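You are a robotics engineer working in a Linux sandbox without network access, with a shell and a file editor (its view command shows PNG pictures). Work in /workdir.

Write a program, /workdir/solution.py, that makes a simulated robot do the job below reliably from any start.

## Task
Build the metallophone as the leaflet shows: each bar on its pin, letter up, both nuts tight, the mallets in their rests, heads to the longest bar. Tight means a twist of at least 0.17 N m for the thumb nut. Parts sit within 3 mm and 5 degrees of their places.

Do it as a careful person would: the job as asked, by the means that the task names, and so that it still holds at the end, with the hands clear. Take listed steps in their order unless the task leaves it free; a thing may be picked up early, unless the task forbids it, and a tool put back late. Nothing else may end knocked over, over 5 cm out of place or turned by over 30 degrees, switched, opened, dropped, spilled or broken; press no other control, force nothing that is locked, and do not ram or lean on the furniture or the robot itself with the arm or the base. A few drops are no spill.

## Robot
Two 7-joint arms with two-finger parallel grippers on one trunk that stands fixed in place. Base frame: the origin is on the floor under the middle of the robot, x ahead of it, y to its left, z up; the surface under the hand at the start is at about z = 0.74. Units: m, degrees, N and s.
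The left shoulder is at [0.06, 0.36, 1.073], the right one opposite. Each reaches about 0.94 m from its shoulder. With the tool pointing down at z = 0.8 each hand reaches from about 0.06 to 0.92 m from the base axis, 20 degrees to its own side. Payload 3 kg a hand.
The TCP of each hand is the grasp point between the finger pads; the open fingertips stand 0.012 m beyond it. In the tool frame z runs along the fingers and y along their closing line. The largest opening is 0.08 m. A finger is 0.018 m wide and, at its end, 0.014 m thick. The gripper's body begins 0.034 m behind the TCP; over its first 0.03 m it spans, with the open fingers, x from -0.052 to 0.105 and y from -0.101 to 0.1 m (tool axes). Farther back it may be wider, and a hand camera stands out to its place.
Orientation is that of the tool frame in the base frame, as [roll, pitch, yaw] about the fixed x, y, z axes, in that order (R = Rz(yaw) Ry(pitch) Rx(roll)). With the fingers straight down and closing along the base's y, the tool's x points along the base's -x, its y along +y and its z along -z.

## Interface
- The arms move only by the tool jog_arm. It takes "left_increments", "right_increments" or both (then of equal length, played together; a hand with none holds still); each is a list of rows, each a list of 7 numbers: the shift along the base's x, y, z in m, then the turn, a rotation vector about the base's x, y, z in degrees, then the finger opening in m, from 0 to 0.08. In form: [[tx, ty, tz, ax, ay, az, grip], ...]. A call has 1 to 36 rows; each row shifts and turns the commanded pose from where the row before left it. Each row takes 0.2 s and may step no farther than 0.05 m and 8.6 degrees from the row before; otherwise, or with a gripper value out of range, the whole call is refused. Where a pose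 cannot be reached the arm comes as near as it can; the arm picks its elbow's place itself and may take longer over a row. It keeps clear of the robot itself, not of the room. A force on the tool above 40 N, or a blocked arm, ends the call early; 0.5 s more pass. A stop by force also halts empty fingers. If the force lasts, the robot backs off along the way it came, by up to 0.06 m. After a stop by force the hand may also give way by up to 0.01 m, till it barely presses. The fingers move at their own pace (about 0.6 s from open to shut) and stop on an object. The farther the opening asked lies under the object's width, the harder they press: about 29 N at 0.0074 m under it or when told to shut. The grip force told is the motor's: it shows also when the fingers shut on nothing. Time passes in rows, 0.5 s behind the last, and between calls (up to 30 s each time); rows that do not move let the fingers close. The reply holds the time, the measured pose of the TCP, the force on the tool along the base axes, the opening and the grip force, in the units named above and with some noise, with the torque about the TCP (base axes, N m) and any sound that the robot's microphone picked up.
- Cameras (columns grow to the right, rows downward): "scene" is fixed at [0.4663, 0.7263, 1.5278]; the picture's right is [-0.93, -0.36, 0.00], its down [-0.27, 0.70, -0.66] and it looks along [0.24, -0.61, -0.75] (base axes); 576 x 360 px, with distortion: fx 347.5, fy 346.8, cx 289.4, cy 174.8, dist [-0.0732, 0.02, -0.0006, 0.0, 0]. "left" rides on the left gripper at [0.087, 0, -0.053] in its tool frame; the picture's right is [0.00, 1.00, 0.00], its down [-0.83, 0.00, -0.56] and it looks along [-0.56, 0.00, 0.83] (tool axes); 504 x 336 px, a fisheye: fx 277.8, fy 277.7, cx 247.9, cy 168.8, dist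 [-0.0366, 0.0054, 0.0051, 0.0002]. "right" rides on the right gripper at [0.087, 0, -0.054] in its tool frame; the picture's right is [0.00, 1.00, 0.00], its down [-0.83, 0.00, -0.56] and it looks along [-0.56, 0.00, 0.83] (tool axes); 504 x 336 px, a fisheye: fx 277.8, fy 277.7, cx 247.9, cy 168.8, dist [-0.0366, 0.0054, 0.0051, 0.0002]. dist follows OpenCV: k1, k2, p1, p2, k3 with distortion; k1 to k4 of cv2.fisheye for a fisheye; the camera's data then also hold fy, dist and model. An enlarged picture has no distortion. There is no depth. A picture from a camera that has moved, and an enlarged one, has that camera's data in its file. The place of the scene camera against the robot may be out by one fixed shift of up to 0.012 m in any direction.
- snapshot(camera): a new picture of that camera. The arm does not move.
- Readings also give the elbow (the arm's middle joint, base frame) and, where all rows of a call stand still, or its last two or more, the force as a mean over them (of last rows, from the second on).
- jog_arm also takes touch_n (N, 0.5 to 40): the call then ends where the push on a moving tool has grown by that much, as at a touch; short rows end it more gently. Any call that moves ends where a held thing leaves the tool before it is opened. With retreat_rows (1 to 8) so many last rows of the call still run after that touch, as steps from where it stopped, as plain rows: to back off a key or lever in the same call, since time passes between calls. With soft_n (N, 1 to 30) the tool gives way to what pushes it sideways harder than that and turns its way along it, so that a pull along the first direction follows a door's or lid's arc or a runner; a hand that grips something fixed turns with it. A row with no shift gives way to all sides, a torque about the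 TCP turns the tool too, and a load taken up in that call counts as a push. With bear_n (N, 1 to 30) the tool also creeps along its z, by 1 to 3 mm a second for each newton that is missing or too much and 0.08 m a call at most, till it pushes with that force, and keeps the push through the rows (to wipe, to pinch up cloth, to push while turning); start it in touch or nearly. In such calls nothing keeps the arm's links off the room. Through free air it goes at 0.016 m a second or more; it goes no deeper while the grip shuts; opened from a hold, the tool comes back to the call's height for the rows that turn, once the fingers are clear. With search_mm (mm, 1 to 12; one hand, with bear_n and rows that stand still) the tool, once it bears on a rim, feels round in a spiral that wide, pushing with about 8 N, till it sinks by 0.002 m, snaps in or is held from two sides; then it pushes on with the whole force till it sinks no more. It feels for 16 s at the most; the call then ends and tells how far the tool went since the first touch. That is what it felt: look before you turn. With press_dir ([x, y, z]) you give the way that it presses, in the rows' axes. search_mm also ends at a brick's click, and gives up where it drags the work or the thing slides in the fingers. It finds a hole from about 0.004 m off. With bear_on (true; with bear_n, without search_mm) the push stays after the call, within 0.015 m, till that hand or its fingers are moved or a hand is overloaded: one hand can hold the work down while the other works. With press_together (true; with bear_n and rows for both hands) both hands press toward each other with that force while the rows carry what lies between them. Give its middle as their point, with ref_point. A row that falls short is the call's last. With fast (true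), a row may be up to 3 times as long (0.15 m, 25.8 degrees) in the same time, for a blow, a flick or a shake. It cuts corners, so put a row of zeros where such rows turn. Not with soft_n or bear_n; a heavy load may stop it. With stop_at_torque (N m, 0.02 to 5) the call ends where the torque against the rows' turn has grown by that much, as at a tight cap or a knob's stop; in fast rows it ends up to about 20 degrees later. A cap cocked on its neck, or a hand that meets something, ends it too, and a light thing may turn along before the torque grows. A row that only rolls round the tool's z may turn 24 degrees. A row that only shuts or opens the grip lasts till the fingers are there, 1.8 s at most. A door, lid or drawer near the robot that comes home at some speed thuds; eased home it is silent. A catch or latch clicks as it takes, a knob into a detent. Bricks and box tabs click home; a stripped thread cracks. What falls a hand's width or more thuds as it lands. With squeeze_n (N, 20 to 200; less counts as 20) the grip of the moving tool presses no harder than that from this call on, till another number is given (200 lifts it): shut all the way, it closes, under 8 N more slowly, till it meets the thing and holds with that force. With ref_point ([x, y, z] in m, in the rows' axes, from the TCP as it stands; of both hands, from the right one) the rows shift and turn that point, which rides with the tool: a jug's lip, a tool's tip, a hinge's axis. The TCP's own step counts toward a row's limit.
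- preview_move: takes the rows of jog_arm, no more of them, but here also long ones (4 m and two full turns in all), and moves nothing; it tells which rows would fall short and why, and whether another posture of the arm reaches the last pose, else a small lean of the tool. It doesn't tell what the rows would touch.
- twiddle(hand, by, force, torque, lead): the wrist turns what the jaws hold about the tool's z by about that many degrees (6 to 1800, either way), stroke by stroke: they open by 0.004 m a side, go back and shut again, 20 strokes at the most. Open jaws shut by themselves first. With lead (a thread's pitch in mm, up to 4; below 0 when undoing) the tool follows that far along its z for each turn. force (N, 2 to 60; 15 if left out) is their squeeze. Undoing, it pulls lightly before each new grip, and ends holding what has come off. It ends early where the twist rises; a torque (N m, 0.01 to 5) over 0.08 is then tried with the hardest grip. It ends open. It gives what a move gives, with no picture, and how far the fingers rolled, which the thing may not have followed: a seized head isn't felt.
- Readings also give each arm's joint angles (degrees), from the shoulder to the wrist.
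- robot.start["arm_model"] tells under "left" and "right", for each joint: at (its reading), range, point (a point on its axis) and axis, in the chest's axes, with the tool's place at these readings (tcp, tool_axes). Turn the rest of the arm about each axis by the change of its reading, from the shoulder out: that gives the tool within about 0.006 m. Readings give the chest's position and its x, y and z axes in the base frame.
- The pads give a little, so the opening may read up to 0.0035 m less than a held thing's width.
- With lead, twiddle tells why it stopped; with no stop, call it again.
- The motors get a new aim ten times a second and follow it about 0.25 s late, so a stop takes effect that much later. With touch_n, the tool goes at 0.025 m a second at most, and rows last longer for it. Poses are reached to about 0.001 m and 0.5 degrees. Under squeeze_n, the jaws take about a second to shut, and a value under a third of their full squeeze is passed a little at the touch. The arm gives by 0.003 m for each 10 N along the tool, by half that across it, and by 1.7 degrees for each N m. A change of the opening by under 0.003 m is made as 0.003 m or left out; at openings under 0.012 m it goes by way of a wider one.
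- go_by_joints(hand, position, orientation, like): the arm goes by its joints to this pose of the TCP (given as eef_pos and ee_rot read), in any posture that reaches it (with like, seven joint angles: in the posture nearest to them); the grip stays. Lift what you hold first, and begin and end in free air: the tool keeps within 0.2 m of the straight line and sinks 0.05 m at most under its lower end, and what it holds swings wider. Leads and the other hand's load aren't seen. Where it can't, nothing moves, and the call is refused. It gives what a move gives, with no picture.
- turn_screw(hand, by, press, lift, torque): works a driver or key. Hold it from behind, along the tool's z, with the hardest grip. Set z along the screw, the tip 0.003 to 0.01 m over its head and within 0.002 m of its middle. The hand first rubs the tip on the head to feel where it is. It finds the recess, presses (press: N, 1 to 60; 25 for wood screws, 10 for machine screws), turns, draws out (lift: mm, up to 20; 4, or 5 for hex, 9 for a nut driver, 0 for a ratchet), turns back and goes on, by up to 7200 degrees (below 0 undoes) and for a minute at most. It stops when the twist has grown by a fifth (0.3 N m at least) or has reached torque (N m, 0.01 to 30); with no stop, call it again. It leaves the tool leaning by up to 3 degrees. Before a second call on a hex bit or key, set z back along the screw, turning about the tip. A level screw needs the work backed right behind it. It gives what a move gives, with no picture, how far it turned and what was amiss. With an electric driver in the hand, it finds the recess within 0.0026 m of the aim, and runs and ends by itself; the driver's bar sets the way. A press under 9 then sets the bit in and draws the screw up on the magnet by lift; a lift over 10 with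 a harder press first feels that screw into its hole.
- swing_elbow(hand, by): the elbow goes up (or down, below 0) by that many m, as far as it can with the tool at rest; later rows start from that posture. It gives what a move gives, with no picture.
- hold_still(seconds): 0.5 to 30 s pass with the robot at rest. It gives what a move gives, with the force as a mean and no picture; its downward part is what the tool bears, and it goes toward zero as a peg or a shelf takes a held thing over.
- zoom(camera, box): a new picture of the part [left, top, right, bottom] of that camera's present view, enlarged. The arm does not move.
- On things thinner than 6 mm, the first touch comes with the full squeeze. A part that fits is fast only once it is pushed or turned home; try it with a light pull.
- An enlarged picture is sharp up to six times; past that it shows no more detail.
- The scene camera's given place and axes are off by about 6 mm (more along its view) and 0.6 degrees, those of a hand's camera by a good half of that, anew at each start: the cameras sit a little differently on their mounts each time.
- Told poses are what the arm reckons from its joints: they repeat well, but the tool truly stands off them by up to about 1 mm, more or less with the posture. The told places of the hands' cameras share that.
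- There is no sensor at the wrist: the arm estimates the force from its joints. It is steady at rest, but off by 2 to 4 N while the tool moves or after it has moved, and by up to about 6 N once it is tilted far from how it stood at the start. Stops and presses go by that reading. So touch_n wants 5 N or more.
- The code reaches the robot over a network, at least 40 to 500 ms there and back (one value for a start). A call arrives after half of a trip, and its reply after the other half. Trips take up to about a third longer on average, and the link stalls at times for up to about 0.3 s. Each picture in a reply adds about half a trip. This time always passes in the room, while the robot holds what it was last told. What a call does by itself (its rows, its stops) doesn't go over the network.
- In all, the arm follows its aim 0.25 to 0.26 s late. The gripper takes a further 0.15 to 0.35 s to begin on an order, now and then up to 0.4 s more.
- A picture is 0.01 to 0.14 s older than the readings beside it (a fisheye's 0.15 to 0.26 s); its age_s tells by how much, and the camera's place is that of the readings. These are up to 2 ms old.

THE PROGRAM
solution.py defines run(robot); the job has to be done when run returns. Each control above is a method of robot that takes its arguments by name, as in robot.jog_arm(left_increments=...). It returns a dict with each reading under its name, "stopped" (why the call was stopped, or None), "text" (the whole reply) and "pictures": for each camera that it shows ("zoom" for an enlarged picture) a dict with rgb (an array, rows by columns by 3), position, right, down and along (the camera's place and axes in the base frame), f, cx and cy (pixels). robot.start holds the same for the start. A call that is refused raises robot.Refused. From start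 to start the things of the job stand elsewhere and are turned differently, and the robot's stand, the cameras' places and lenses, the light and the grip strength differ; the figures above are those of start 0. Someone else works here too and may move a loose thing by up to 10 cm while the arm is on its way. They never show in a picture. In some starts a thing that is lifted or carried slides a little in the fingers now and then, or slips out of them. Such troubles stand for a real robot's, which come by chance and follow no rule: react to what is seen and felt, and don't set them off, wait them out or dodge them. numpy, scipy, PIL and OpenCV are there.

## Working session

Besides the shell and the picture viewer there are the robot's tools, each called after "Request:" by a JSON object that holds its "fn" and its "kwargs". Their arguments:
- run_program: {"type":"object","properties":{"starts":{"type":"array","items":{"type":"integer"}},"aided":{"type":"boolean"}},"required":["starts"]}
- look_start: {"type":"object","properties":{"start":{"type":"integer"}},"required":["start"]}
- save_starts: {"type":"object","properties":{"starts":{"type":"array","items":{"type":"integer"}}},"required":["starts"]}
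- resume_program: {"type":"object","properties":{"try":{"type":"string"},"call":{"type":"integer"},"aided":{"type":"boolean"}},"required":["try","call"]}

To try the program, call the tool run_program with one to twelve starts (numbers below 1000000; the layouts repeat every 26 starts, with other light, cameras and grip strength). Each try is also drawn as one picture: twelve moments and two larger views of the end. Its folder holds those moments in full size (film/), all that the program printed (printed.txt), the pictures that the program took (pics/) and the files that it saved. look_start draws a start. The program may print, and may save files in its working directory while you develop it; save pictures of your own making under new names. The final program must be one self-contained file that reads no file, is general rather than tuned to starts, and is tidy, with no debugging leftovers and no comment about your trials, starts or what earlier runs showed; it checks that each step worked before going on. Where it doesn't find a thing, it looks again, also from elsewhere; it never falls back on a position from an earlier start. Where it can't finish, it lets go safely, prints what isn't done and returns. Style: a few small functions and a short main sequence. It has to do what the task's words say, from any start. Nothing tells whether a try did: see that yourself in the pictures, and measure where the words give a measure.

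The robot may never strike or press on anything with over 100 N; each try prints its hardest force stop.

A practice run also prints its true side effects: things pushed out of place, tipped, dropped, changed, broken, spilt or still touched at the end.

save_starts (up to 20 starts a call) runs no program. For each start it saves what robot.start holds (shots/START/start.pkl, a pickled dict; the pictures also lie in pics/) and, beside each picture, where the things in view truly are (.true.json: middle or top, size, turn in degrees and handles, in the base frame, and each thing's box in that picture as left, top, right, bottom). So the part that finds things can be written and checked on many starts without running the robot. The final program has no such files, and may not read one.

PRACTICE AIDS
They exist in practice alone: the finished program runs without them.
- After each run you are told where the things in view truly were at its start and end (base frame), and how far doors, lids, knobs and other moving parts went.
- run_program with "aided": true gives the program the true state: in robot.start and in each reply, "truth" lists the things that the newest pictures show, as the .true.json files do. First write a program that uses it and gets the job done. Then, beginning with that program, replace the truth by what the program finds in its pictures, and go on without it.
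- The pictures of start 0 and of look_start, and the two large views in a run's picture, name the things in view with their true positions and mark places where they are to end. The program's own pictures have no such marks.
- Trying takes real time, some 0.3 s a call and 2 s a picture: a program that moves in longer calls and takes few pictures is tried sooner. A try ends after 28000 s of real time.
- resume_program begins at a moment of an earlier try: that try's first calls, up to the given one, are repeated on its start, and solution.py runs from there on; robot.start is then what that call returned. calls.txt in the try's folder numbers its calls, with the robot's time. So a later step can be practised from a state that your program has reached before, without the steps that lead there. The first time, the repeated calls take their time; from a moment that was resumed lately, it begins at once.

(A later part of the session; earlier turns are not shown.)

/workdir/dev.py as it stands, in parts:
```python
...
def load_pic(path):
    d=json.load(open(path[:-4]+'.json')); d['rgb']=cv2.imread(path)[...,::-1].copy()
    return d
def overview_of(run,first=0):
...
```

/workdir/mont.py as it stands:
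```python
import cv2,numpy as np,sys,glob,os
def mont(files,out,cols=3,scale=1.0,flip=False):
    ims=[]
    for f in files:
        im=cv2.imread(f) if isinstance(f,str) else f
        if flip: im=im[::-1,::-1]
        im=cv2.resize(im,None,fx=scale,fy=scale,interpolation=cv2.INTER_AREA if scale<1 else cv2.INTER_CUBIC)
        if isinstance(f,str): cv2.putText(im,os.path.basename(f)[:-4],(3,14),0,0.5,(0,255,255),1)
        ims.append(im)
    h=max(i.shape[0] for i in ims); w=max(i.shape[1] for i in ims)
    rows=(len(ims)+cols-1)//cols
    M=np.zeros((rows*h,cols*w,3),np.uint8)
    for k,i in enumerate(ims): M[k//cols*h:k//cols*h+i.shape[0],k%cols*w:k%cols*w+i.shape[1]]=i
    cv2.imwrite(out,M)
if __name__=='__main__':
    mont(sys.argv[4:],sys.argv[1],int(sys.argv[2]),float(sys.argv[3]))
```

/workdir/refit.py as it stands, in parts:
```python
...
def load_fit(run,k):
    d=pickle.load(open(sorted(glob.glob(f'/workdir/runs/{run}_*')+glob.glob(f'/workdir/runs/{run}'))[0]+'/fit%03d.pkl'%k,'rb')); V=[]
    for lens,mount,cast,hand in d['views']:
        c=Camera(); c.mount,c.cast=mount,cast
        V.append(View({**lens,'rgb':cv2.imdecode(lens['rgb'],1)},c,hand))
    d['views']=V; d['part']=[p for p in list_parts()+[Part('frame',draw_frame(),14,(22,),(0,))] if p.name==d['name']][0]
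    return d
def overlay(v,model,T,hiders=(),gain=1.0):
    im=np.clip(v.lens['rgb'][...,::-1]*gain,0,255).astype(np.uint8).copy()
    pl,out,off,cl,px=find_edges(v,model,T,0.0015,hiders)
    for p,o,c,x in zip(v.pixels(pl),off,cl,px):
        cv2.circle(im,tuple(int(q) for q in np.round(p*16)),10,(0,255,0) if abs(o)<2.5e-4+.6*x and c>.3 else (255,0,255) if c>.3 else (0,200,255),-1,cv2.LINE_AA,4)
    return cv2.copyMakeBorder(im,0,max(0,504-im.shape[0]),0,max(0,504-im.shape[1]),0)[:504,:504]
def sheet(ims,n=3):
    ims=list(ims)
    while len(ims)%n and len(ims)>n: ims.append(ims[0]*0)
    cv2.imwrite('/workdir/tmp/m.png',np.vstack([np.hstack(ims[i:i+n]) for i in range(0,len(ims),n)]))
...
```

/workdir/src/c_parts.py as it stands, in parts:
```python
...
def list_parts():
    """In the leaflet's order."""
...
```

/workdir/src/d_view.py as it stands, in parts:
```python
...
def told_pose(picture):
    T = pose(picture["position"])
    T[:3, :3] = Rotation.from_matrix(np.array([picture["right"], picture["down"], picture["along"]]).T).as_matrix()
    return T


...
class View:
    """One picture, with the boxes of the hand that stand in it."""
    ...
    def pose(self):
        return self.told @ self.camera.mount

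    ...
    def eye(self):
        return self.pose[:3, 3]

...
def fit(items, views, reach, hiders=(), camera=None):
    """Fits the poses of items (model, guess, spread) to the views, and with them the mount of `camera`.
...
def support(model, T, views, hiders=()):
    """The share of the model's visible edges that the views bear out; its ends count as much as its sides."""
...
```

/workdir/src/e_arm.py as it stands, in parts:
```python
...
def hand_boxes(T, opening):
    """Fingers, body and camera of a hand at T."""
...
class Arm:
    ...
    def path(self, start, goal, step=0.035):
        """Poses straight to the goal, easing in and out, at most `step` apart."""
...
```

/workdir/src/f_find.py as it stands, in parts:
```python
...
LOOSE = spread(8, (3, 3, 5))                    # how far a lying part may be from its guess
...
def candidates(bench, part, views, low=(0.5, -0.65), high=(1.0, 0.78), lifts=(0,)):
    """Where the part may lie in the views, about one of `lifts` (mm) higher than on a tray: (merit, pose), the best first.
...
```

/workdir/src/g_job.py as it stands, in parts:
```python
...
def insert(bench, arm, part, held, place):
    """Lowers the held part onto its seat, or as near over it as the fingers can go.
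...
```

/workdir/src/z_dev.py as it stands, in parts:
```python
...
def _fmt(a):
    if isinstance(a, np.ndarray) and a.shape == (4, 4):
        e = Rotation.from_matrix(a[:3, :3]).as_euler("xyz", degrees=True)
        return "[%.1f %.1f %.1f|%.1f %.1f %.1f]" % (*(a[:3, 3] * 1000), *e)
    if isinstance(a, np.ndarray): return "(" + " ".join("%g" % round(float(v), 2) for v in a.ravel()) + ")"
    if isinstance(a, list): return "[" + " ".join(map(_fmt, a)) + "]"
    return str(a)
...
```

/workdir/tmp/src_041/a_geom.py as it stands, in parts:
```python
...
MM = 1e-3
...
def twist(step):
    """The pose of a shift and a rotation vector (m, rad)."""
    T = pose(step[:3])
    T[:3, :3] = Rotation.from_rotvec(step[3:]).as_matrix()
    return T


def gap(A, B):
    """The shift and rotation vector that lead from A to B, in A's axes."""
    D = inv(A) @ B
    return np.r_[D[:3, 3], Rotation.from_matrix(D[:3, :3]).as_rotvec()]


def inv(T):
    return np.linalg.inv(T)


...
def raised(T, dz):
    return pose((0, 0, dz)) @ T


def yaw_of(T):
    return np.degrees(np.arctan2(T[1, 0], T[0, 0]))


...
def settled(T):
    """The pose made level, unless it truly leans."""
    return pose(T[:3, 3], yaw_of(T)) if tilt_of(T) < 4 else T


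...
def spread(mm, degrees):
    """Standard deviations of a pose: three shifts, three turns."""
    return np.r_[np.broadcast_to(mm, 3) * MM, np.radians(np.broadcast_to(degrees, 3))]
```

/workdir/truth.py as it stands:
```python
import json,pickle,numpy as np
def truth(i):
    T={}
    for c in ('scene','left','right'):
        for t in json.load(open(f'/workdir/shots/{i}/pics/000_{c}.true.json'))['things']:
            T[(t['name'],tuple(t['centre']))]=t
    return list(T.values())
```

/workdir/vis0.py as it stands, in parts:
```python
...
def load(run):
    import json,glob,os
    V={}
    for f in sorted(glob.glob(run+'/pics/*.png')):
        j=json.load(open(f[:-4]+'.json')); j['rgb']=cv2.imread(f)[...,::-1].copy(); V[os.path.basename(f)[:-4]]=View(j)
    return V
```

View /workdir/tmp/m.png

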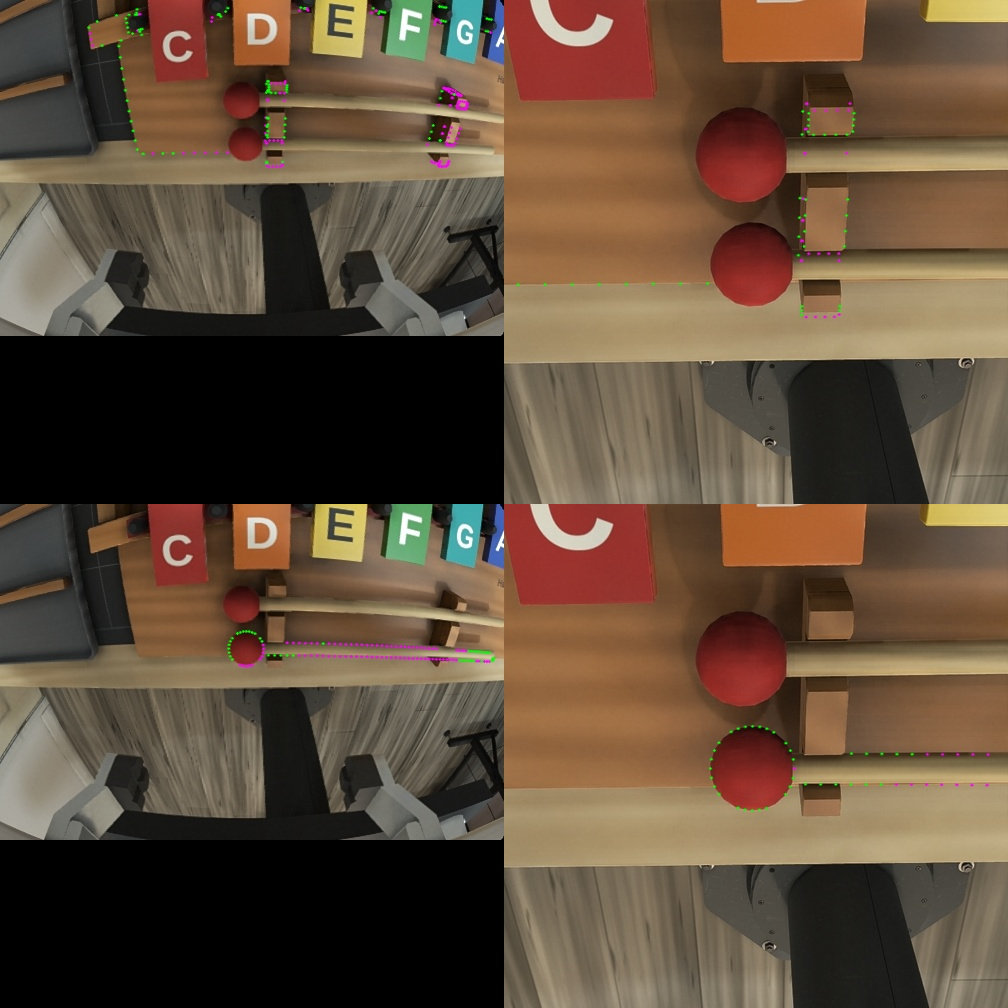

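```bash
cd /workdir && grep -h "calibrate" runs/045_*/log.txt | cut -c1-125; echo; head -30 runs/045_start50/log.txt | cut -c1-260;  grep -E "choose|fit#" runs/045_start50/log.txt | awk '/choose/{arm=($0 ~ /right/)?"R":"L"; next} {print arm, $0}' | grep "^R" | grep -v frame | sed 's/\[.*\] d ([^)]*)//' | cut -c1-100 | awk 'NR%3==0' | head -40
```

```text
30 t62 calibrate left (1.85 -0.69 1.39 0.48 0.13 -0.19) [0.84 0.91 0.8 0.91 0.8 0.92 0.96 0.95] [673.6 376.8 753.8|0.0 -0.0 0
51 t95 calibrate right (0.18 0.48 2.93 -0.01 -0.01 -0.02) [0.9 0.98 0.96 1.0 0.92 0.96 0.99 0.99] [671.7 -170.7 753.8|-0.0 -0
34 t65 calibrate left (2.4 -2.75 -0.4 -0.02 0.2 -0.04) [0.89 0.91 0.91 0.98 0.93 0.94 0.95 0.9] [672.2 384.4 753.3|0.0 -0.0 0
55 t97 calibrate right (1.16 1.11 -3.94 0.3 -0.05 0.05) [0.91 0.9 0.83 1.0 0.83 0.99 1.0 0.9] [659.8 -234.5 753.5|0.0 0.0 0.6
30 t60 calibrate left (2.43 -0.58 0.56 -0.42 0.43 0.42) [0.92 0.93 1.0 0.64 0.91 0.76 0.87 0.85] [671.6 384.9 754.1|-0.0 -0.0
51 t91 calibrate right (5.45 3.75 1.38 0.25 -0.03 0.3) [0.59 0.93 0.89 1.0 0.75 0.94 0.87 0.97] [669.7 -224.0 754.2|0.0 -0.0 
30 t68 calibrate left (4.55 -4.24 6.96 -0 0.31 0.33) [0.87 0.75 0.91 0.87 0.89 0.79 0.88 0.76] [671.9 385.4 753.2|0.0 -0.1 0.
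51 t104 calibrate right (2.65 -1.74 1.92 0.19 -0.26 0.23) [0.84 0.99 0.98 1.0 0.91 1.0 1.0 0.97] [678.6 -223.9 753.9|0.0 0.0 
30 t63 calibrate left (-1.27 2.84 4.46 -0.19 0.41 0.2) [0.99 0.93 0.95 0.8 0.95 0.99 0.9 1.0] [672.4 384.2 753.1|0.0 -0.0 -0.
51 t97 calibrate right (3.42 -1.54 -2.26 -0.27 -0.1 -0.04) [0.88 0.72 0.9 0.94 0.84 0.97 0.94 0.92] [662.1 -233.3 753.1|0.0 -
30 t68 calibrate left (0.9 0.66 -0.02 0.31 -0.11 0.41) [0.93 0.92 0.94 0.72 0.87 0.7 0.94 0.85] [673.0 334.5 753.8|-0.0 -0.0 
51 t104 calibrate right (-0.69 5.34 -3.17 -0.12 -0.24 0.17) [0.93 1.0 1.0 0.82 0.88 0.93 0.97 0.97] [666.1 -267.2 754.2|-0.0 
34 t69 calibrate left (-0.02 3.06 0.99 -0.1 0.14 -0.04) [0.91 0.95 0.98 0.93 0.92 1.0 0.99 1.0] [671.8 335.1 754.0|0.0 0.0 -0
55 t104 calibrate right (3.83 -5.73 3.79 -0.54 -0.06 -0.28) [0.5 0.48 0.99 0.16 0.63 0.54 0.91 0.98] [655.8 -286.2 751.5|0.0 
89 t171 calibrate right (3.93 -4.64 3.29 -0.2 -0.2 -0.18) [0.53 0.46 0.97 0.95 0.8 0.46 0.93 0.97] [655.7 -286.1 751.5|-0.0 -
34 t64 calibrate left (-0.89 0.5 -3.23 -0.01 0.01 -0.08) [0.82 0.71 0.99 0.9 0.69 0.96 0.79 0.98] [672.6 327.5 753.5|-0.0 0.0
55 t96 calibrate right (1.33 3.22 4.6 -0.18 -0.06 0.27) [0.77 0.92 0.89 1.0 0.76 0.94 0.93 0.96] [675.1 -230.4 753.2|-0.0 0.0
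34 t64 calibrate left (1.39 1.05 -5.07 0.57 -0.1 -0.49) [0.92 0.97 0.91 0.92 0.96 0.97 0.89 0.98] [673.5 383.6 754.0|0.0 0.0 
55 t95 calibrate right (2.13 -3.35 -2.29 -0.07 -0.23 0.08) [0.81 0.99 0.92 1.0 0.82 0.94 0.95 1.0] [653.5 -221.6 753.0|0.0 0.
30 t66 calibrate left (-2.35 0.43 0.32 0.1 0.08 0.16) [0.87 0.78 0.9 0.96 0.89 0.77 0.88 1.0] [672.6 284.6 753.6|0.0 0.0 0.0]
51 t100 calibrate right (1.49 2.74 -4.09 0.36 -0.06 0.03) [0.82 0.99 0.95 1.0 0.87 0.95 0.94 0.9] [663.3 -311.1 754.1|0.0 -0.
30 t63 calibrate left (2.71 -1.51 3.17 -0.12 0.34 -0.07) [0.93 0.77 0.88 0.98 0.93 0.71 0.9 0.8] [672.6 333.9 753.8|0.0 0.0 0
47 t91 calibrate right (0.89 -1.94 2.94 -0.33 -0.43 -0.82) [0.97 1.0 0.93 0.16 0.84 0.97 1.0 0.9] [667.3 -277.7 753.5|0.0 -0.
34 t69 calibrate left (-0.23 2.15 -8.09 0.1 0.1 -0.01) [0.81 0.73 0.9 0.84 0.8 0.93 0.93 0.93] [673.4 376.4 752.6|-0.0 -0.0 -
55 t104 calibrate right (2.02 0.43 -6.02 0.02 -0.29 -0.42) [0.89 0.93 0.94 1.0 0.89 0.97 0.95 0.9] [661.6 -172.8 753.9|0.0 -0

14 t25 recognise red bar 1.25 [845.8 -229.8 754.6|-1.3 -0.7 1.2] err (6.8 -4.7 0.6) tilt 0
14 t25 recognise orange bar 1.24 [667.5 334.4 753.4|1.6 0.2 -0.3] err (-4.5 -0.7 -0.6) tilt 0
14 t25 recognise yellow bar 1.3 [851.0 275.1 753.6|0.0 0.2 -0.6] err (-6 -1.9 -0.4) tilt 0
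14 t25 recognise green bar 1.21 [656.7 -289.5 754.2|1.2 -0.8 1.0] err (1.7 -3.6 0.2) tilt 0
14 t25 recognise teal bar 1.4 [851.1 332.6 754.1|1.4 0.8 0.1] err (-5.8 -2.5 0.1) tilt 0
14 t25 recognise blue bar 1.14 [658.6 -233.1 754.8|-0.8 -0.7 1.3] err (4.5 -5.1 0.8) tilt 0
14 t25 recognise purple bar 1.3 [667.5 276.5 753.2|0.1 -0.0 -0.1] err (-4.5 -0.5 -0.8) tilt 0
14 t25 recognise white bar 1.06 [844.9 -285.9 753.6|1.4 0.8 1.6] err (5 -2.9 -0.4) tilt 0
34 t69 calibrate left (-0.02 3.06 0.99 -0.1 0.14 -0.04) [0.91 0.95 0.98 0.93 0.92 1.0 0.99 1.0] [671.8 335.1 754.0|0.0 0.0 -0.2] [671.5 277.2 754.0|0.0 0.0 -0.2] [857.1 334.1 753.4|0.0 0.0 -0.3] [856.6 276.3 753.7|-0.0 0.0 -0.3]
55 t104 calibrate right (3.83 -5.73 3.79 -0.54 -0.06 -0.28) [0.5 0.48 0.99 0.16 0.63 0.54 0.91 0.98] [655.8 -286.2 751.5|0.0 -0.1 1.7] [653.6 -227.8 751.4|0.0 -0.1 1.6] [842.0 -281.0 751.8|-0.0 -0.0 1.6] [844.3 -222.7 752.3|0.0 -0.1 1.7]
70 t135 recognise red bar 1.07 [844.9 -225.2 754.7|-1.3 -0.2 1.1] err (5.9 -0.2 0.7) tilt 0
70 t135 recognise orange bar 1.2 [671.0 335.2 754.3|1.6 -0.2 -0.3] err (-1 0.1 0.3) tilt 0
70 t135 recognise yellow bar 1.28 [856.4 276.4 753.1|0.1 -0.3 -0.0] err (-0.6 -0.6 -0.9) tilt 0
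70 t135 recognise green bar 1.17 [656.8 -286.8 749.6|0.5 -0.2 1.5] err (1.8 -0.8 -4.4) tilt 0
70 t135 recognise teal bar 1.16 [858.9 334.3 753.3|1.4 1.9 0.5] err (2 -0.8 -0.7) tilt 0
70 t135 recognise blue bar 1.13 [659.2 -229.7 751.6|-0.6 0.1 1.0] err (5.2 -1.7 -2.4) tilt 0
70 t135 recognise purple bar 1.28 [672.2 277.4 751.8|0.0 0.7 -0.1] err (0.2 0.4 -2.2) tilt 0
70 t135 recognise white bar 1.07 [841.1 -283.1 753.6|0.9 -0.1 1.7] err (1.1 -0.1 -0.4) tilt 0
89 t171 calibrate right (3.93 -4.64 3.29 -0.2 -0.2 -0.18) [0.53 0.46 0.97 0.95 0.8 0.46 0.93 0.97] [655.7 -286.1 751.5|-0.0 -0.1 1.6] [653.8 -227.7 751.3|0.0 -0.1 1.6] [841.7 -281.0 751.8|-0.0 -0.0 1.6] [843.4 -222.6 752.2|0.0 -0.1 1.7]
89 t171 recognise frame 1.06 [772.6 -41.2 738.9|-0.0 -0.0 179.8] err (-1.4 -0.2 -0.6) tilt 0
89 t171 recognise pin rail 0.99 [764.3 387.9 751.4|0.7 -0.2 -0.2] err (-0.8 -0.3 -2.1) tilt 0
89 t171 recognise red bar 1.07 [843.4 -226.4 753.9|-1.3 0.1 1.0] err (4.4 -1.3 -0.1) tilt 0
89 t171 recognise orange bar 1.2 [671.0 335.2 754.3|1.6 -0.2 -0.3] err (-1 0.1 0.3) tilt 0
89 t171 recognise yellow bar 1.28 [856.1 276.4 753.4|0.1 -0.3 -0.0] err (-0.9 -0.6 -0.6) tilt 0
89 t171 recognise green bar 1.17 [655.7 -287.3 749.6|0.6 -0.2 1.3] err (0.7 -1.3 -4.4) tilt 0
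89 t171 recognise teal bar 1.16 [858.9 334.3 753.3|1.4 1.9 0.5] err (2 -0.8 -0.7) tilt 0
89 t171 recognise blue bar 1.13 [657.7 -230.4 751.6|-0.7 0.2 0.9] err (3.7 -2.3 -2.4) tilt 0
89 t171 recognise purple bar 1.28 [672.2 277.4 751.8|0.0 0.7 -0.1] err (0.2 0.4 -2.2) tilt 0
89 t171 recognise white bar 1.1 [839.5 -284.3 753.3|0.9 0.3 1.5] err (-0.5 -1.3 -0.7) tilt 0
89 t171 recognise keeper strip 1.07 [748.8 -338.8 749.8|0.5 -1.0 1.1] err (0.7 -0.8 -4.2) tilt 0
R 167 t371   fit#20 red bar 0.95  err (1.9 -0.6 -0.9) tilt 1
R 170 t374   fit#25 pin rail 0.7  err (4.1 0.4 1.2) tilt 0
R 246 t511   fit#51 green bar 0.95  err (0.7 -1.2 -2.4) tilt 0
R 258 t532   fit#55 pin rail 0.75  err (1.6 -0.2 0.9) tilt 0
R 265 t542   fit#59 green bar 1.0  err (0.7 -1.1 -1.2) tilt 1
R 309 t636   fit#74 blue bar 0.97  err (0.7 -1.2 -2.2) tilt 0
R 321 t656   fit#78 blue bar 0.98  err (1 -1.5 -1.1) tilt 0
R 331 t670   fit#83 blue bar 0.96  err (1 -1.7 -2.2) tilt 0
R 378 t769   fit#97 white bar 0.99  err (1 -1.5 -1.8) tilt 0
R 381 t774   fit#102 pin rail 0.63  err (0.4 -0.9 0.8) tilt 0
R 395 t802   fit#107 red bar 0.91  err (-0.7 0.4 -0.3) tilt 0
R 404 t818   fit#113 green bar 0.84  err (-0.6 0.3 -0.2) tilt 0
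R 413 t834   fit#119 purple bar 0.88  err (-0.2 -0.3 -0.6) tilt 0
R 435 t875   fit#122 keeper strip 0.92  err (-0.6 2.7 -2.4) tilt 0
R 446 t890   fit#128 keeper strip 0.98  err (-0.8 3.1 -2.4) tilt 0
R 460 t934   fit#133 keeper strip 1.0  err (-0.7 2.5 -1.5) tilt 3
R 471 t947   fit#139 keeper strip 0.99  err (-0.8 2 -2.7) tilt 1
R 556 t1269   fit#155 thumb nut 0.98  err (-0.9 0.6 -1.3) tilt 0
R 575 t1296   fit#159 thumb nut 1.0  err (-0.9 -0.7 -1) tilt 1
R 585 t1310   fit#164 thumb nut 1.0  err (-0.7 -0.5 -1.3) tilt 1
R 619 t1506   fit#170 thumb nut 0.89  err (0.1 -0 -1.3) tilt 0
R 680 t1625   fit#184 mallet 0.83  err (0.4 0.6 -9.3) tilt 10
R 696 t1648   fit#190 mallet 0.46  err (1 -0.5 -2.8) tilt 9
R 748 t1771   fit#196 mallet 0.41  err (5.9 1.3 -11.3) tilt 9
```

```bash
cd /workdir && ls runs/045_start50/pics | head -60 | tr '\n' ' '; cat dev.py; cat refit.py | head -60; sed -n 30,58p runs/045_start50/calls.txt | cut -c1-150
```

```text
000_left.json 000_left.png 000_right.json 000_right.png 000_scene.json 000_scene.png 005_left.json 005_left.png 007_left.json 007_left.png 010_left.json 010_left.png 015_right.json 015_right.png 018_right.json 018_right.png 024_left.json 024_left.png 025_zoom.json 025_zoom.png 030_left.json 030_left.png 031_zoom.json 031_zoom.png 036_left.json 036_left.png 037_zoom.json 037_zoom.png 042_left.json 042_left.png 043_zoom.json 043_zoom.png 049_right.json 049_right.png 050_zoom.json 050_zoom.png 056_right.json 056_right.png 057_zoom.json 057_zoom.png 062_right.json 062_right.png 063_zoom.json 063_zoom.png 068_right.json 068_right.png 069_zoom.json 069_zoom.png 075_left.json 075_left.png 077_left.json 077_left.png 080_left.json 080_left.png 085_right.json 085_right.png 087_right.json 087_right.png 091_right.json 091_right.png import glob,os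,json,pickle,sys
exec(''.join(open(f).read() for f in sorted(glob.glob('/workdir/src/[a-z]_*.py'))))
from truth import truth
from mont import mont
def true_pose(t):
    n=t['name']; c=np.array(t['centre'],float); y=t['yaw']
    if 'bar' in n: return n.split()[0],pose(c-[0,0,.003],y+90)
    if 'frame' in n: return 'frame',pose(c-[0,0,.0445],y)
    if 'rail' in n: return 'rail',pose(c-[0,0,.0165],y)
    if 'strip' in n: return 'strip',pose(c-[0,0,.005],y)
    if 'nut' in n: return 'nut',pose(c-[0,0,.0065],0)
    if 'mallet' in n: return 'mallet',pose(c,y+180)
    return 'tray',pose(c,y)
MODELS=dict(frame=draw_frame(),rail=draw_rail(),strip=draw_strip(),nut=draw_nut(),mallet=draw_mallet(),**{c:draw_bar(c) for c in BARS})
def load_pic(path):
    d=json.load(open(path[:-4]+'.json')); d['rgb']=cv2.imread(path)[...,::-1].copy()
    return d
def overview_of(run,first=0):
    cams=dict(left=Camera(),right=Camera()); V=[]
    for f in [f for f in sorted(glob.glob(run+'/pics/*_left.png')+glob.glob(run+'/pics/*_right.png')) if '000_' not in f][first:first+5]:
        p=load_pic(f); side='left' if 'left' in f else 'right'
        hand=told_pose(p)@inv(pose((.087,0,.053))@np.r_[np.c_[np.array([[0,-1,0],[-.83,0,.56],[-.56,0,-.83]]).T,[0,0,0]],[[0,0,0,1]]])
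        V.append(View(p,cams[side],hand_boxes(hand,.08)[:5]))
    for c in cams.values(): c.balance([v for v in V if v.camera is c])
    return V
from dev import *
import dev
def load_fit(run,k):
    d=pickle.load(open(sorted(glob.glob(f'/workdir/runs/{run}_*')+glob.glob(f'/workdir/runs/{run}'))[0]+'/fit%03d.pkl'%k,'rb')); V=[]
    for lens,mount,cast,hand in d['views']:
        c=Camera(); c.mount,c.cast=mount,cast
        V.append(View({**lens,'rgb':cv2.imdecode(lens['rgb'],1)},c,hand))
    d['views']=V; d['part']=[p for p in list_parts()+[Part('frame',draw_frame(),14,(22,),(0,))] if p.name==d['name']][0]
    return d
def overlay(v,model,T,hiders=(),gain=1.0):
    im=np.clip(v.lens['rgb'][...,::-1]*gain,0,255).astype(np.uint8).copy()
    pl,out,off,cl,px=find_edges(v,model,T,0.0015,hiders)
    for p,o,c,x in zip(v.pixels(pl),off,cl,px):
        cv2.circle(im,tuple(int(q) for q in np.round(p*16)),10,(0,255,0) if abs(o)<2.5e-4+.6*x and c>.3 else (255,0,255) if c>.3 else (0,200,255),-1,cv2.LINE_AA,4)
    return cv2.copyMakeBorder(im,0,max(0,504-im.shape[0]),0,max(0,504-im.shape[1]),0)[:504,:504]
def sheet(ims,n=3):
    ims=list(ims)
    while len(ims)%n and len(ims)>n: ims.append(ims[0]*0)
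    cv2.imwrite('/workdir/tmp/m.png',np.vstack([np.hstack(ims[i:i+n]) for i in range(0,len(ims),n)]))
if __name__=='__main__':
    d=load_fit(sys.argv[1],int(sys.argv[2])); print([round(support(d['part'].model,d['T'],[v],d['hiders']),2) for v in d['views']])
    sheet(overlay(v,d['part'].model,d['T'],d['hiders'],1.3) for v in d['views'][-6:])
30 64.1 s jog_arm
31 68.0 s jog_arm
32 69.2 s jog_arm
33 69.4 s snapshot
34 69.8 s zoom
35 72.6 s jog_arm
36 77.1 s jog_arm
37 80.6 s jog_arm
38 81.8 s jog_arm
39 82.0 s snapshot
40 82.3 s zoom
41 83.6 s jog_arm
42 88.0 s jog_arm
43 89.1 s jog_arm
44 89.3 s snapshot
45 89.7 s zoom
46 90.9 s jog_arm
47 95.9 s jog_arm
48 97.0 s jog_arm
49 97.2 s snapshot
50 97.6 s zoom
51 98.9 s jog_arm
52 102.8 s jog_arm
53 103.9 s jog_arm
54 104.2 s snapshot
55 104.5 s zoom
56 107.1 s jog_arm
57 114.6 s jog_arm
58 115.5 s jog_arm
```

```bash
cd /workdir && cat > calt.py <<'EOF'
from dev import *
from refit import overlay, sheet
import types
def hand_of(p):
    return told_pose(p)@inv(pose((.087,0,.053))@np.r_[np.c_[np.array([[0,-1,0],[-.83,0,.56],[-.56,0,-.83]]).T,[0,0,0]],[[0,0,0,1]]])
def load_cal(run):
    """overview views, per side: (camera, bars, views)"""
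    cache=f'/workdir/tmp/cal_{os.path.basename(run)}.pkl'
    V=overview_of(run); cams=dict(left=V[0].camera,right=V[-1].camera)
    bars=list_parts()[1:9]
    if os.path.exists(cache):
        for b,T in zip(bars,pickle.load(open(cache,'rb'))): b.pose=T
    else:
        bench=types.SimpleNamespace(parts=bars,frame=None,model=lambda p:p.model)
        for b in bars: b.pose=candidates(bench,b,V)[0][1]
        pickle.dump([b.pose for b in bars],open(cache,'wb'))
    Z=sorted(glob.glob(run+'/pics/*_zoom.png'))[:8]; out={}
    for side,zs in (('left',Z[:4]),('right',Z[4:])):
        views=[]
        for z in zs:
            w=load_pic(f"{run}/pics/{int(os.path.basename(z)[:3])-1:03d}_{side}.png"); hb=hand_boxes(hand_of(w),.08)[:5]
            views+=[View(w,cams[side],hb),View(load_pic(z),cams[side],hb)]
        sh=np.array([.06,.36 if side=='left' else -.36,1.073])
        out[side]=cams[side],sorted(bars,key=lambda p:np.linalg.norm(p.pose[:3,3]-sh))[:4],views
    return out
def old(cam,bars,views):
    P=[b.pose for b in bars]
    for reach in (9,2):
        P=fit([(p.model,settled(T),spread(8,(0.2,0.2,3))) for p,T in zip(bars,P)],views,reach,camera=cam)
    return P
def show(cam,bars,views,P):
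    return f"{(gap(np.eye(4),cam.mount)/spread(1,1)).round(2)} z{P[0][2,3]*1000:.1f} {[round(support(bars[0].model,P[0],[v]),2) for v in views]} all {np.mean([support(b.model,T,views) for b,T in zip(bars,P)]):.2f}"
EOF
cat > tmp/c1.py <<'EOF'
import sys; sys.path.insert(0,'/workdir')
from calt import *
cam,bars,views=load_cal('/workdir/runs/045_start50')['right']
P=old(cam,bars,views); print(show(cam,bars,views,P))
sheet([overlay(v,bars[0].model,P[0]) for v in views],4)
EOF
python3 - < tmp/c1.py
```

```text
[ 3.81 -5.75  3.8  -0.55 -0.05 -0.29] z751.5 [np.float64(0.5), np.float64(0.48), np.float64(1.0), np.float64(0.16), np.float64(0.65), np.float64(0.54), np.float64(0.91), np.float64(0.98)] all 0.66
```

View /workdir/tmp/m.png

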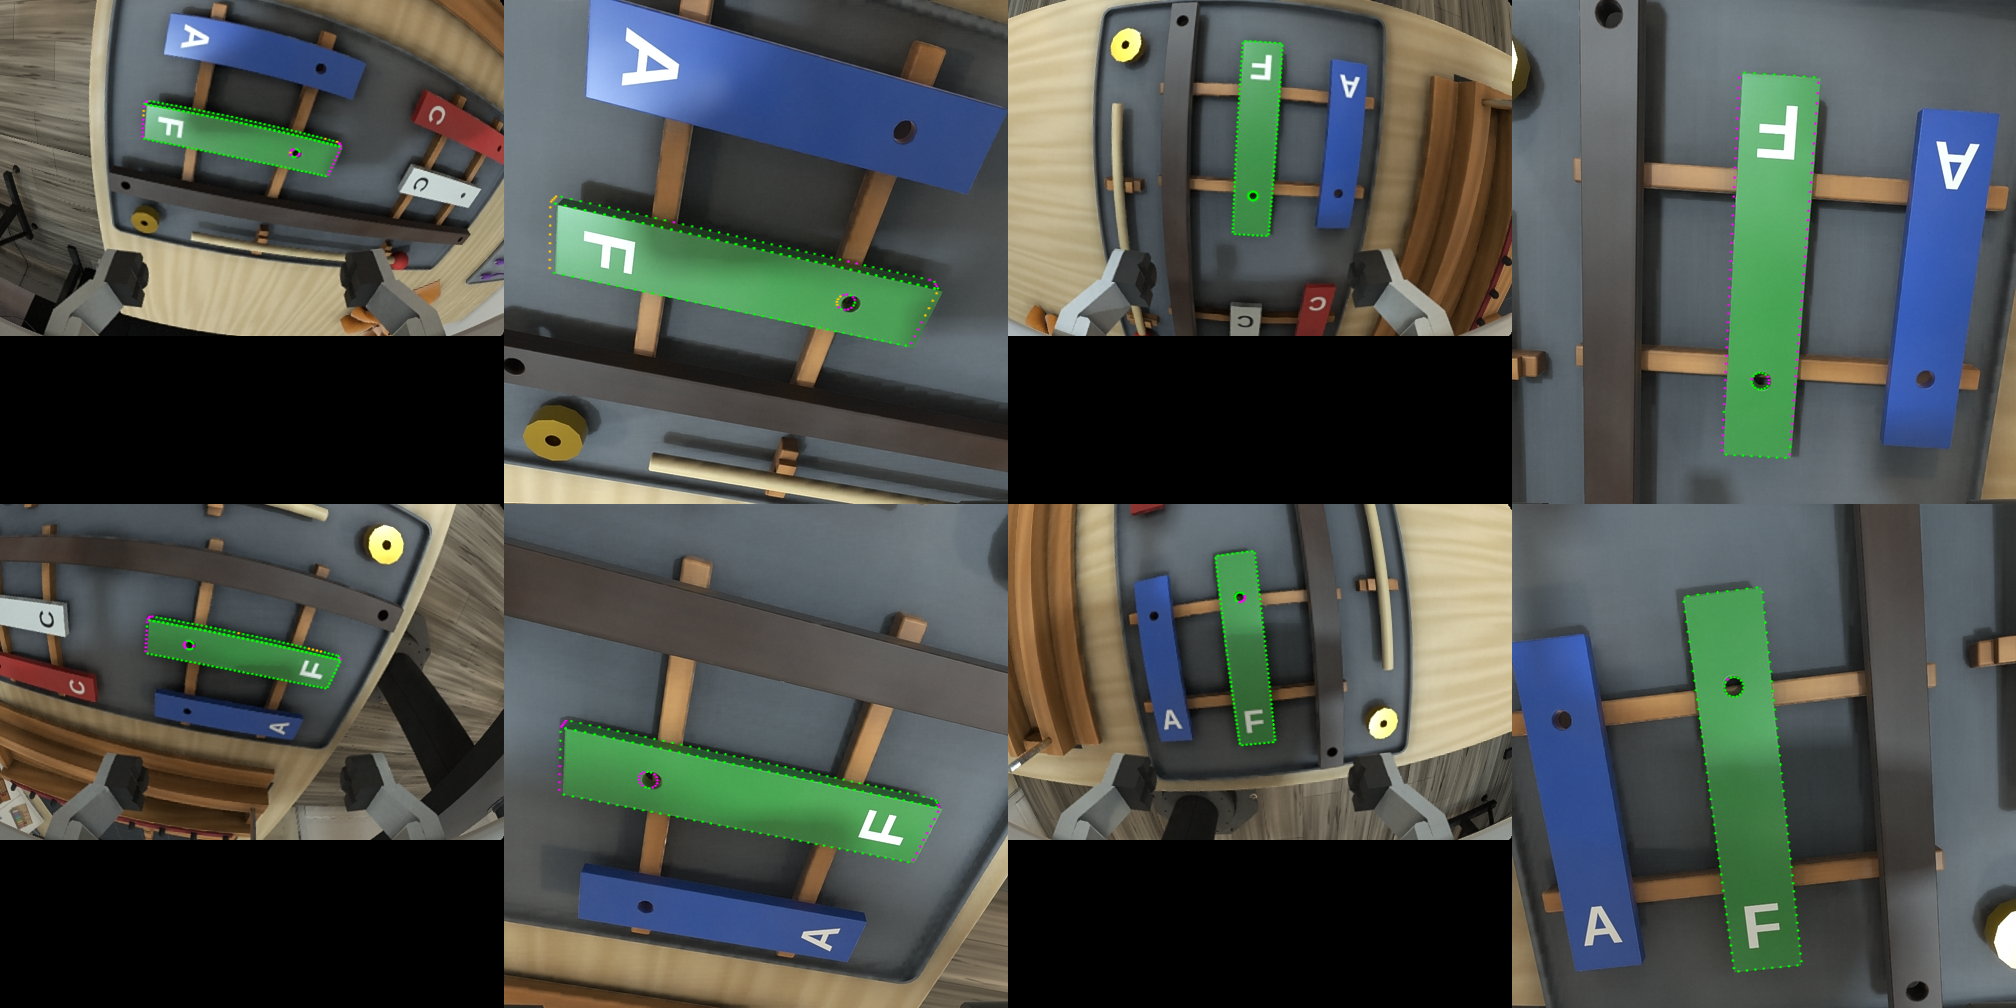

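```bash
cd /workdir && cat > tmp/c1.py <<'EOF'
import sys; sys.path.insert(0,'/workdir')
from calt import *
np.set_printoptions(legacy='1.25')
cam,bars,views=load_cal('/workdir/runs/045_start50')['right']
P=old(cam,bars,views); print(show(cam,bars,views,P))
for reach in (9,9,6,4,4,3):
    P=fit([(p.model,settled(T),spread(8,(0.2,0.2,3))) for p,T in zip(bars,P)],views,reach,camera=cam); print(reach,show(cam,bars,views,P))
# each pose by itself
for k in range(4):
    Q=[fit([(p.model,T,spread(8,(0.2,0.2,3)))],views[2*k:2*k+2],4)[0] for p,T in zip(bars[:2],P)]
    print(k,[((q-T)[:3,3]*1000).round(2) for q,T in zip(Q,P)],[round(support(b.model,q,views[2*k:2*k+2]),2) for b,q in zip(bars,Q)])
for m in ((0,0,0,0,0,0),(3,-3,3,0,0,0),(3,-7,3,0,0,0),(3,-2,0,0,0,0)):
    cam.mount=twist(np.array(m)*spread(1,1)); P=old(cam,bars,views); print(m,show(cam,bars,views,P))
EOF
python3 - < tmp/c1.py
```

```text
[ 3.81 -5.75  3.8  -0.55 -0.05 -0.29] z751.5 [0.5, 0.48, 1.0, 0.16, 0.65, 0.54, 0.91, 0.98] all 0.66
9 [ 3.81 -5.84  3.75 -0.57 -0.05 -0.39] z751.5 [0.5, 0.48, 1.0, 0.25, 0.63, 0.52, 0.91, 0.98] all 0.75
9 [ 3.72 -5.86  3.77 -0.58 -0.01 -0.47] z751.4 [0.5, 0.48, 1.0, 0.25, 0.65, 0.52, 0.91, 0.98] all 0.75
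6 [ 3.63 -5.85  3.76 -0.57  0.02 -0.52] z751.5 [0.5, 0.48, 1.0, 0.26, 0.64, 0.52, 0.91, 0.98] all 0.75
4 [ 3.57 -5.84  3.76 -0.57  0.04 -0.56] z751.5 [0.5, 0.48, 1.0, 0.28, 0.65, 0.52, 0.91, 1.0] all 0.75
4 [ 3.52 -5.84  3.78 -0.57  0.06 -0.59] z751.4 [0.5, 0.48, 1.0, 0.28, 0.65, 0.52, 0.91, 1.0] all 0.75
3 [ 3.48 -5.83  3.77 -0.56  0.07 -0.61] z751.4 [0.5, 0.48, 1.0, 0.28, 0.66, 0.52, 0.91, 1.0] all 0.75
0 [array([  9.65,  -9.55, -15.14]), array([ 2.24, -0.49, -1.33])] [0.42, 0.77]
1 [array([-0.02,  0.46, -0.16]), array([ 0.18,  0.48, -0.97])] [0.99, 0.9]
2 [array([-1.11,  0.15, -0.49]), array([-0.82, -0.03, -0.06])] [0.96, 0.95]
3 [array([0.1 , 0.19, 0.06]), array([ 0.08,  0.02, -0.01])] [0.93, 0.87]
(0, 0, 0, 0, 0, 0) [ 3.81 -5.75  3.8  -0.55 -0.05 -0.29] z751.5 [0.5, 0.48, 1.0, 0.16, 0.65, 0.54, 0.91, 0.98] all 0.66
(3, -3, 3, 0, 0, 0) [ 3.99 -5.83  3.75 -0.57 -0.11 -0.31] z751.5 [0.5, 0.48, 1.0, 0.21, 0.64, 0.52, 0.91, 0.98] all 0.75
(3, -7, 3, 0, 0, 0) [ 3.97 -5.85  3.76 -0.58 -0.1  -0.32] z751.5 [0.5, 0.48, 1.0, 0.22, 0.63, 0.52, 0.91, 0.98] all 0.75
(3, -2, 0, 0, 0, 0) [ 3.99 -5.81  3.74 -0.57 -0.11 -0.32] z751.5 [0.5, 0.48, 1.0, 0.21, 0.63, 0.52, 0.91, 0.98] all 0.75
```

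```bash
cd /workdir && cat > tmp/c1.py <<'EOF'
import sys; sys.path.insert(0,'/workdir')
from calt import *
from refit import load_fit
np.set_printoptions(legacy='1.25')
cam,bars,views=load_cal('/workdir/runs/045_start50')['right']
P=[pose((*b.pose[:2,3],.754),yaw_of(b.pose)) for b in bars]
for reach in (9,2):
    P=fit([(p.model,pose((*T[:2,3],.754),yaw_of(T)),spread((8,8,.003),(0.02,0.02,3))) for p,T in zip(bars,P)],views,reach,camera=cam); print(reach,show(cam,bars,views,P))
for k in (182,183,184,190):
    d=load_fit('045_start50',k); m=d['part'].model
    print(k,len(d['views']),_fmt(d['T']),[round(support(m,d['T'],[v],d['hiders']),2) for v in d['views']])
    if k==182: ims=[overlay(v,m,d['T'],d['hiders']) for v in d['views']]
    for v in d['views']: v.camera.mount=cam.mount
    for dz in (0,7):
        T=fit([(m,raised(d['T'],dz*MM),LOOSE)],d['views'],4,d['hiders'])[0]; print('   ',_fmt(T),[round(support(m,T,[v],d['hiders']),2) for v in d['views']])
sheet(ims,4)
EOF
sed -i 's/^from dev import \*/from dev import *\nfrom dev import _fmt/' calt.py; sed -i 's/^from calt import \*/from calt import *\nfrom dev import _fmt/' tmp/c1.py; python3 - < tmp/c1.py
```

```text
9 [ 3.57 -4.37  1.61 -0.57  0.    0.04] z754.0 [0.45, 0.44, 0.42, 0.04, 0.93, 0.94, 0.91, 1.0] all 0.70
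2 [ 3.52 -4.61  1.65 -0.64  0.02  0.03] z754.0 [0.45, 0.44, 0.43, 0.04, 0.93, 0.94, 0.9, 1.0] all 0.71
182 4 [749.5 -382.6 751.0|-0.0 -0.7 1.2] [0.83, 0.66, 0.6, 0.47]
    [749.1 -382.3 754.0|-0.0 -0.4 1.2] [0.81, 0.83, 0.61, 0.52]
    [749.1 -382.3 754.1|-0.0 -0.4 1.2] [0.81, 0.8, 0.62, 0.5]
183 6 [749.6 -382.2 750.4|-0.0 -0.9 1.1] [0.84, 0.57, 0.33, 0.48, 0.51, 0.27]
    [749.2 -382.1 753.6|-0.0 -0.5 1.1] [0.84, 0.58, 0.32, 0.56, 0.5, 0.28]
    [750.9 -382.0 755.0|0.0 -1.6 1.1] [0.38, 0.18, 0.54, 0.57, 0.51, 0.26]
184 2 [589.4 21.6 793.7|0.1 0.6 90.2] [0.8, 0.84]
    [589.7 21.9 794.9|0.1 0.2 90.2] [0.78, 0.65]
    [588.2 22.3 803.6|0.1 -0.4 90.3] [1.0, 0.99]
190 4 [590.0 20.5 765.2|-0.0 -0.2 89.6] [0.48, 0.45, 0.28, 0.7]
    [589.7 20.2 767.5|-0.0 0.1 89.7] [0.65, 0.53, 0.33, 0.93]
    [588.6 20.2 767.5|-0.0 0.0 89.1] [0.41, 0.57, 0.28, 0.52]
```

View /workdir/tmp/m.png

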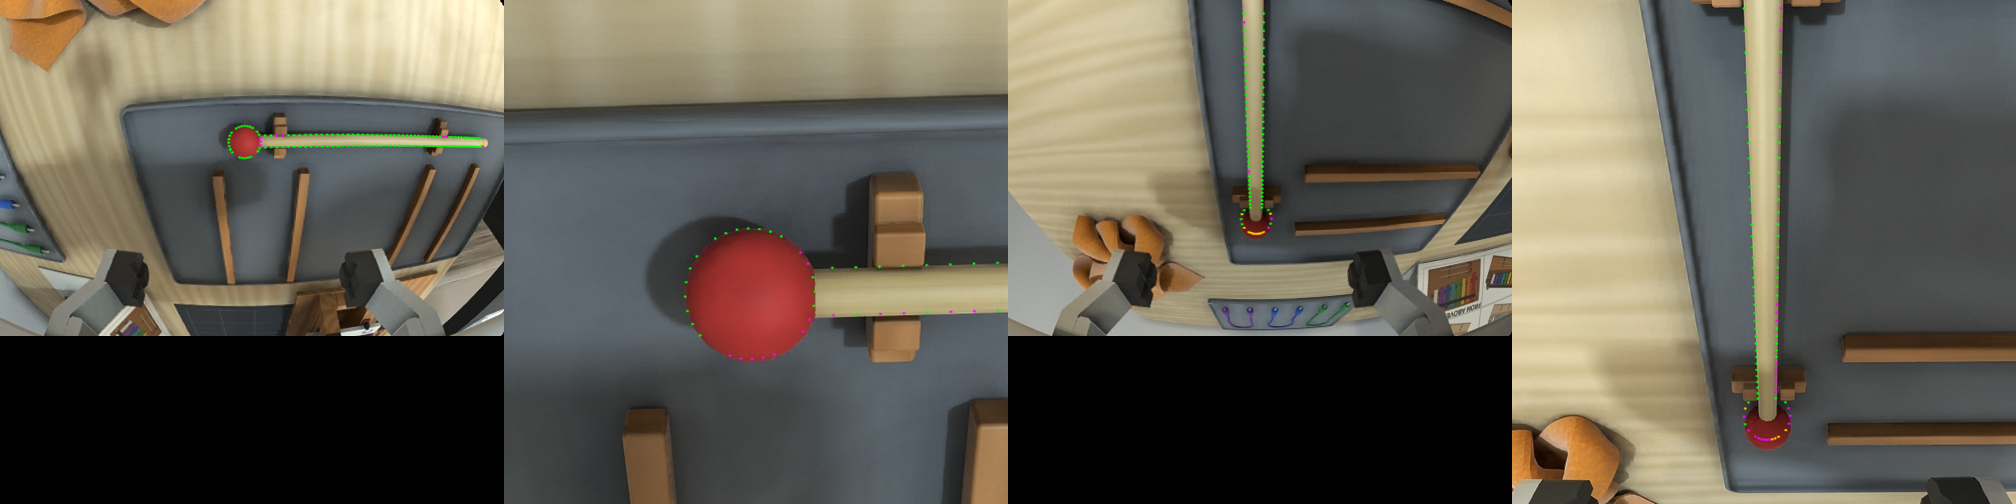

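```bash
cd /workdir && ls -t tmp/ex_*.py | xargs -n1 basename | tr '\n' ' '; ls -d runs/*start16* runs/*start42* 2>/dev/null; for f in $(grep -l "" tmp/ex_*.py | grep -iE "nut|stuck|tray|16|pull"); do echo "--- $f"; cat $f; done | head -150
```

```text
ex_stress.py ex_nut.py ex_flip.py runs/031_start16
runs/032_start16
runs/033_start16
runs/034_start16
runs/035_start16
runs/036_start16
runs/037_start16
runs/038_start16
runs/040_start16
--- tmp/ex_nut.py
_i2 = install
def install(bench, part):
    if part.kind == "nut":
        part.face_up = False; log("upright:", shows_face(bench, part)); turn_over(bench, part, [])
    _i2(bench, part)
def fit_all(bench, parts):
    if parts[0].kind == "mallet": raise Unfinished("dev stop")
```

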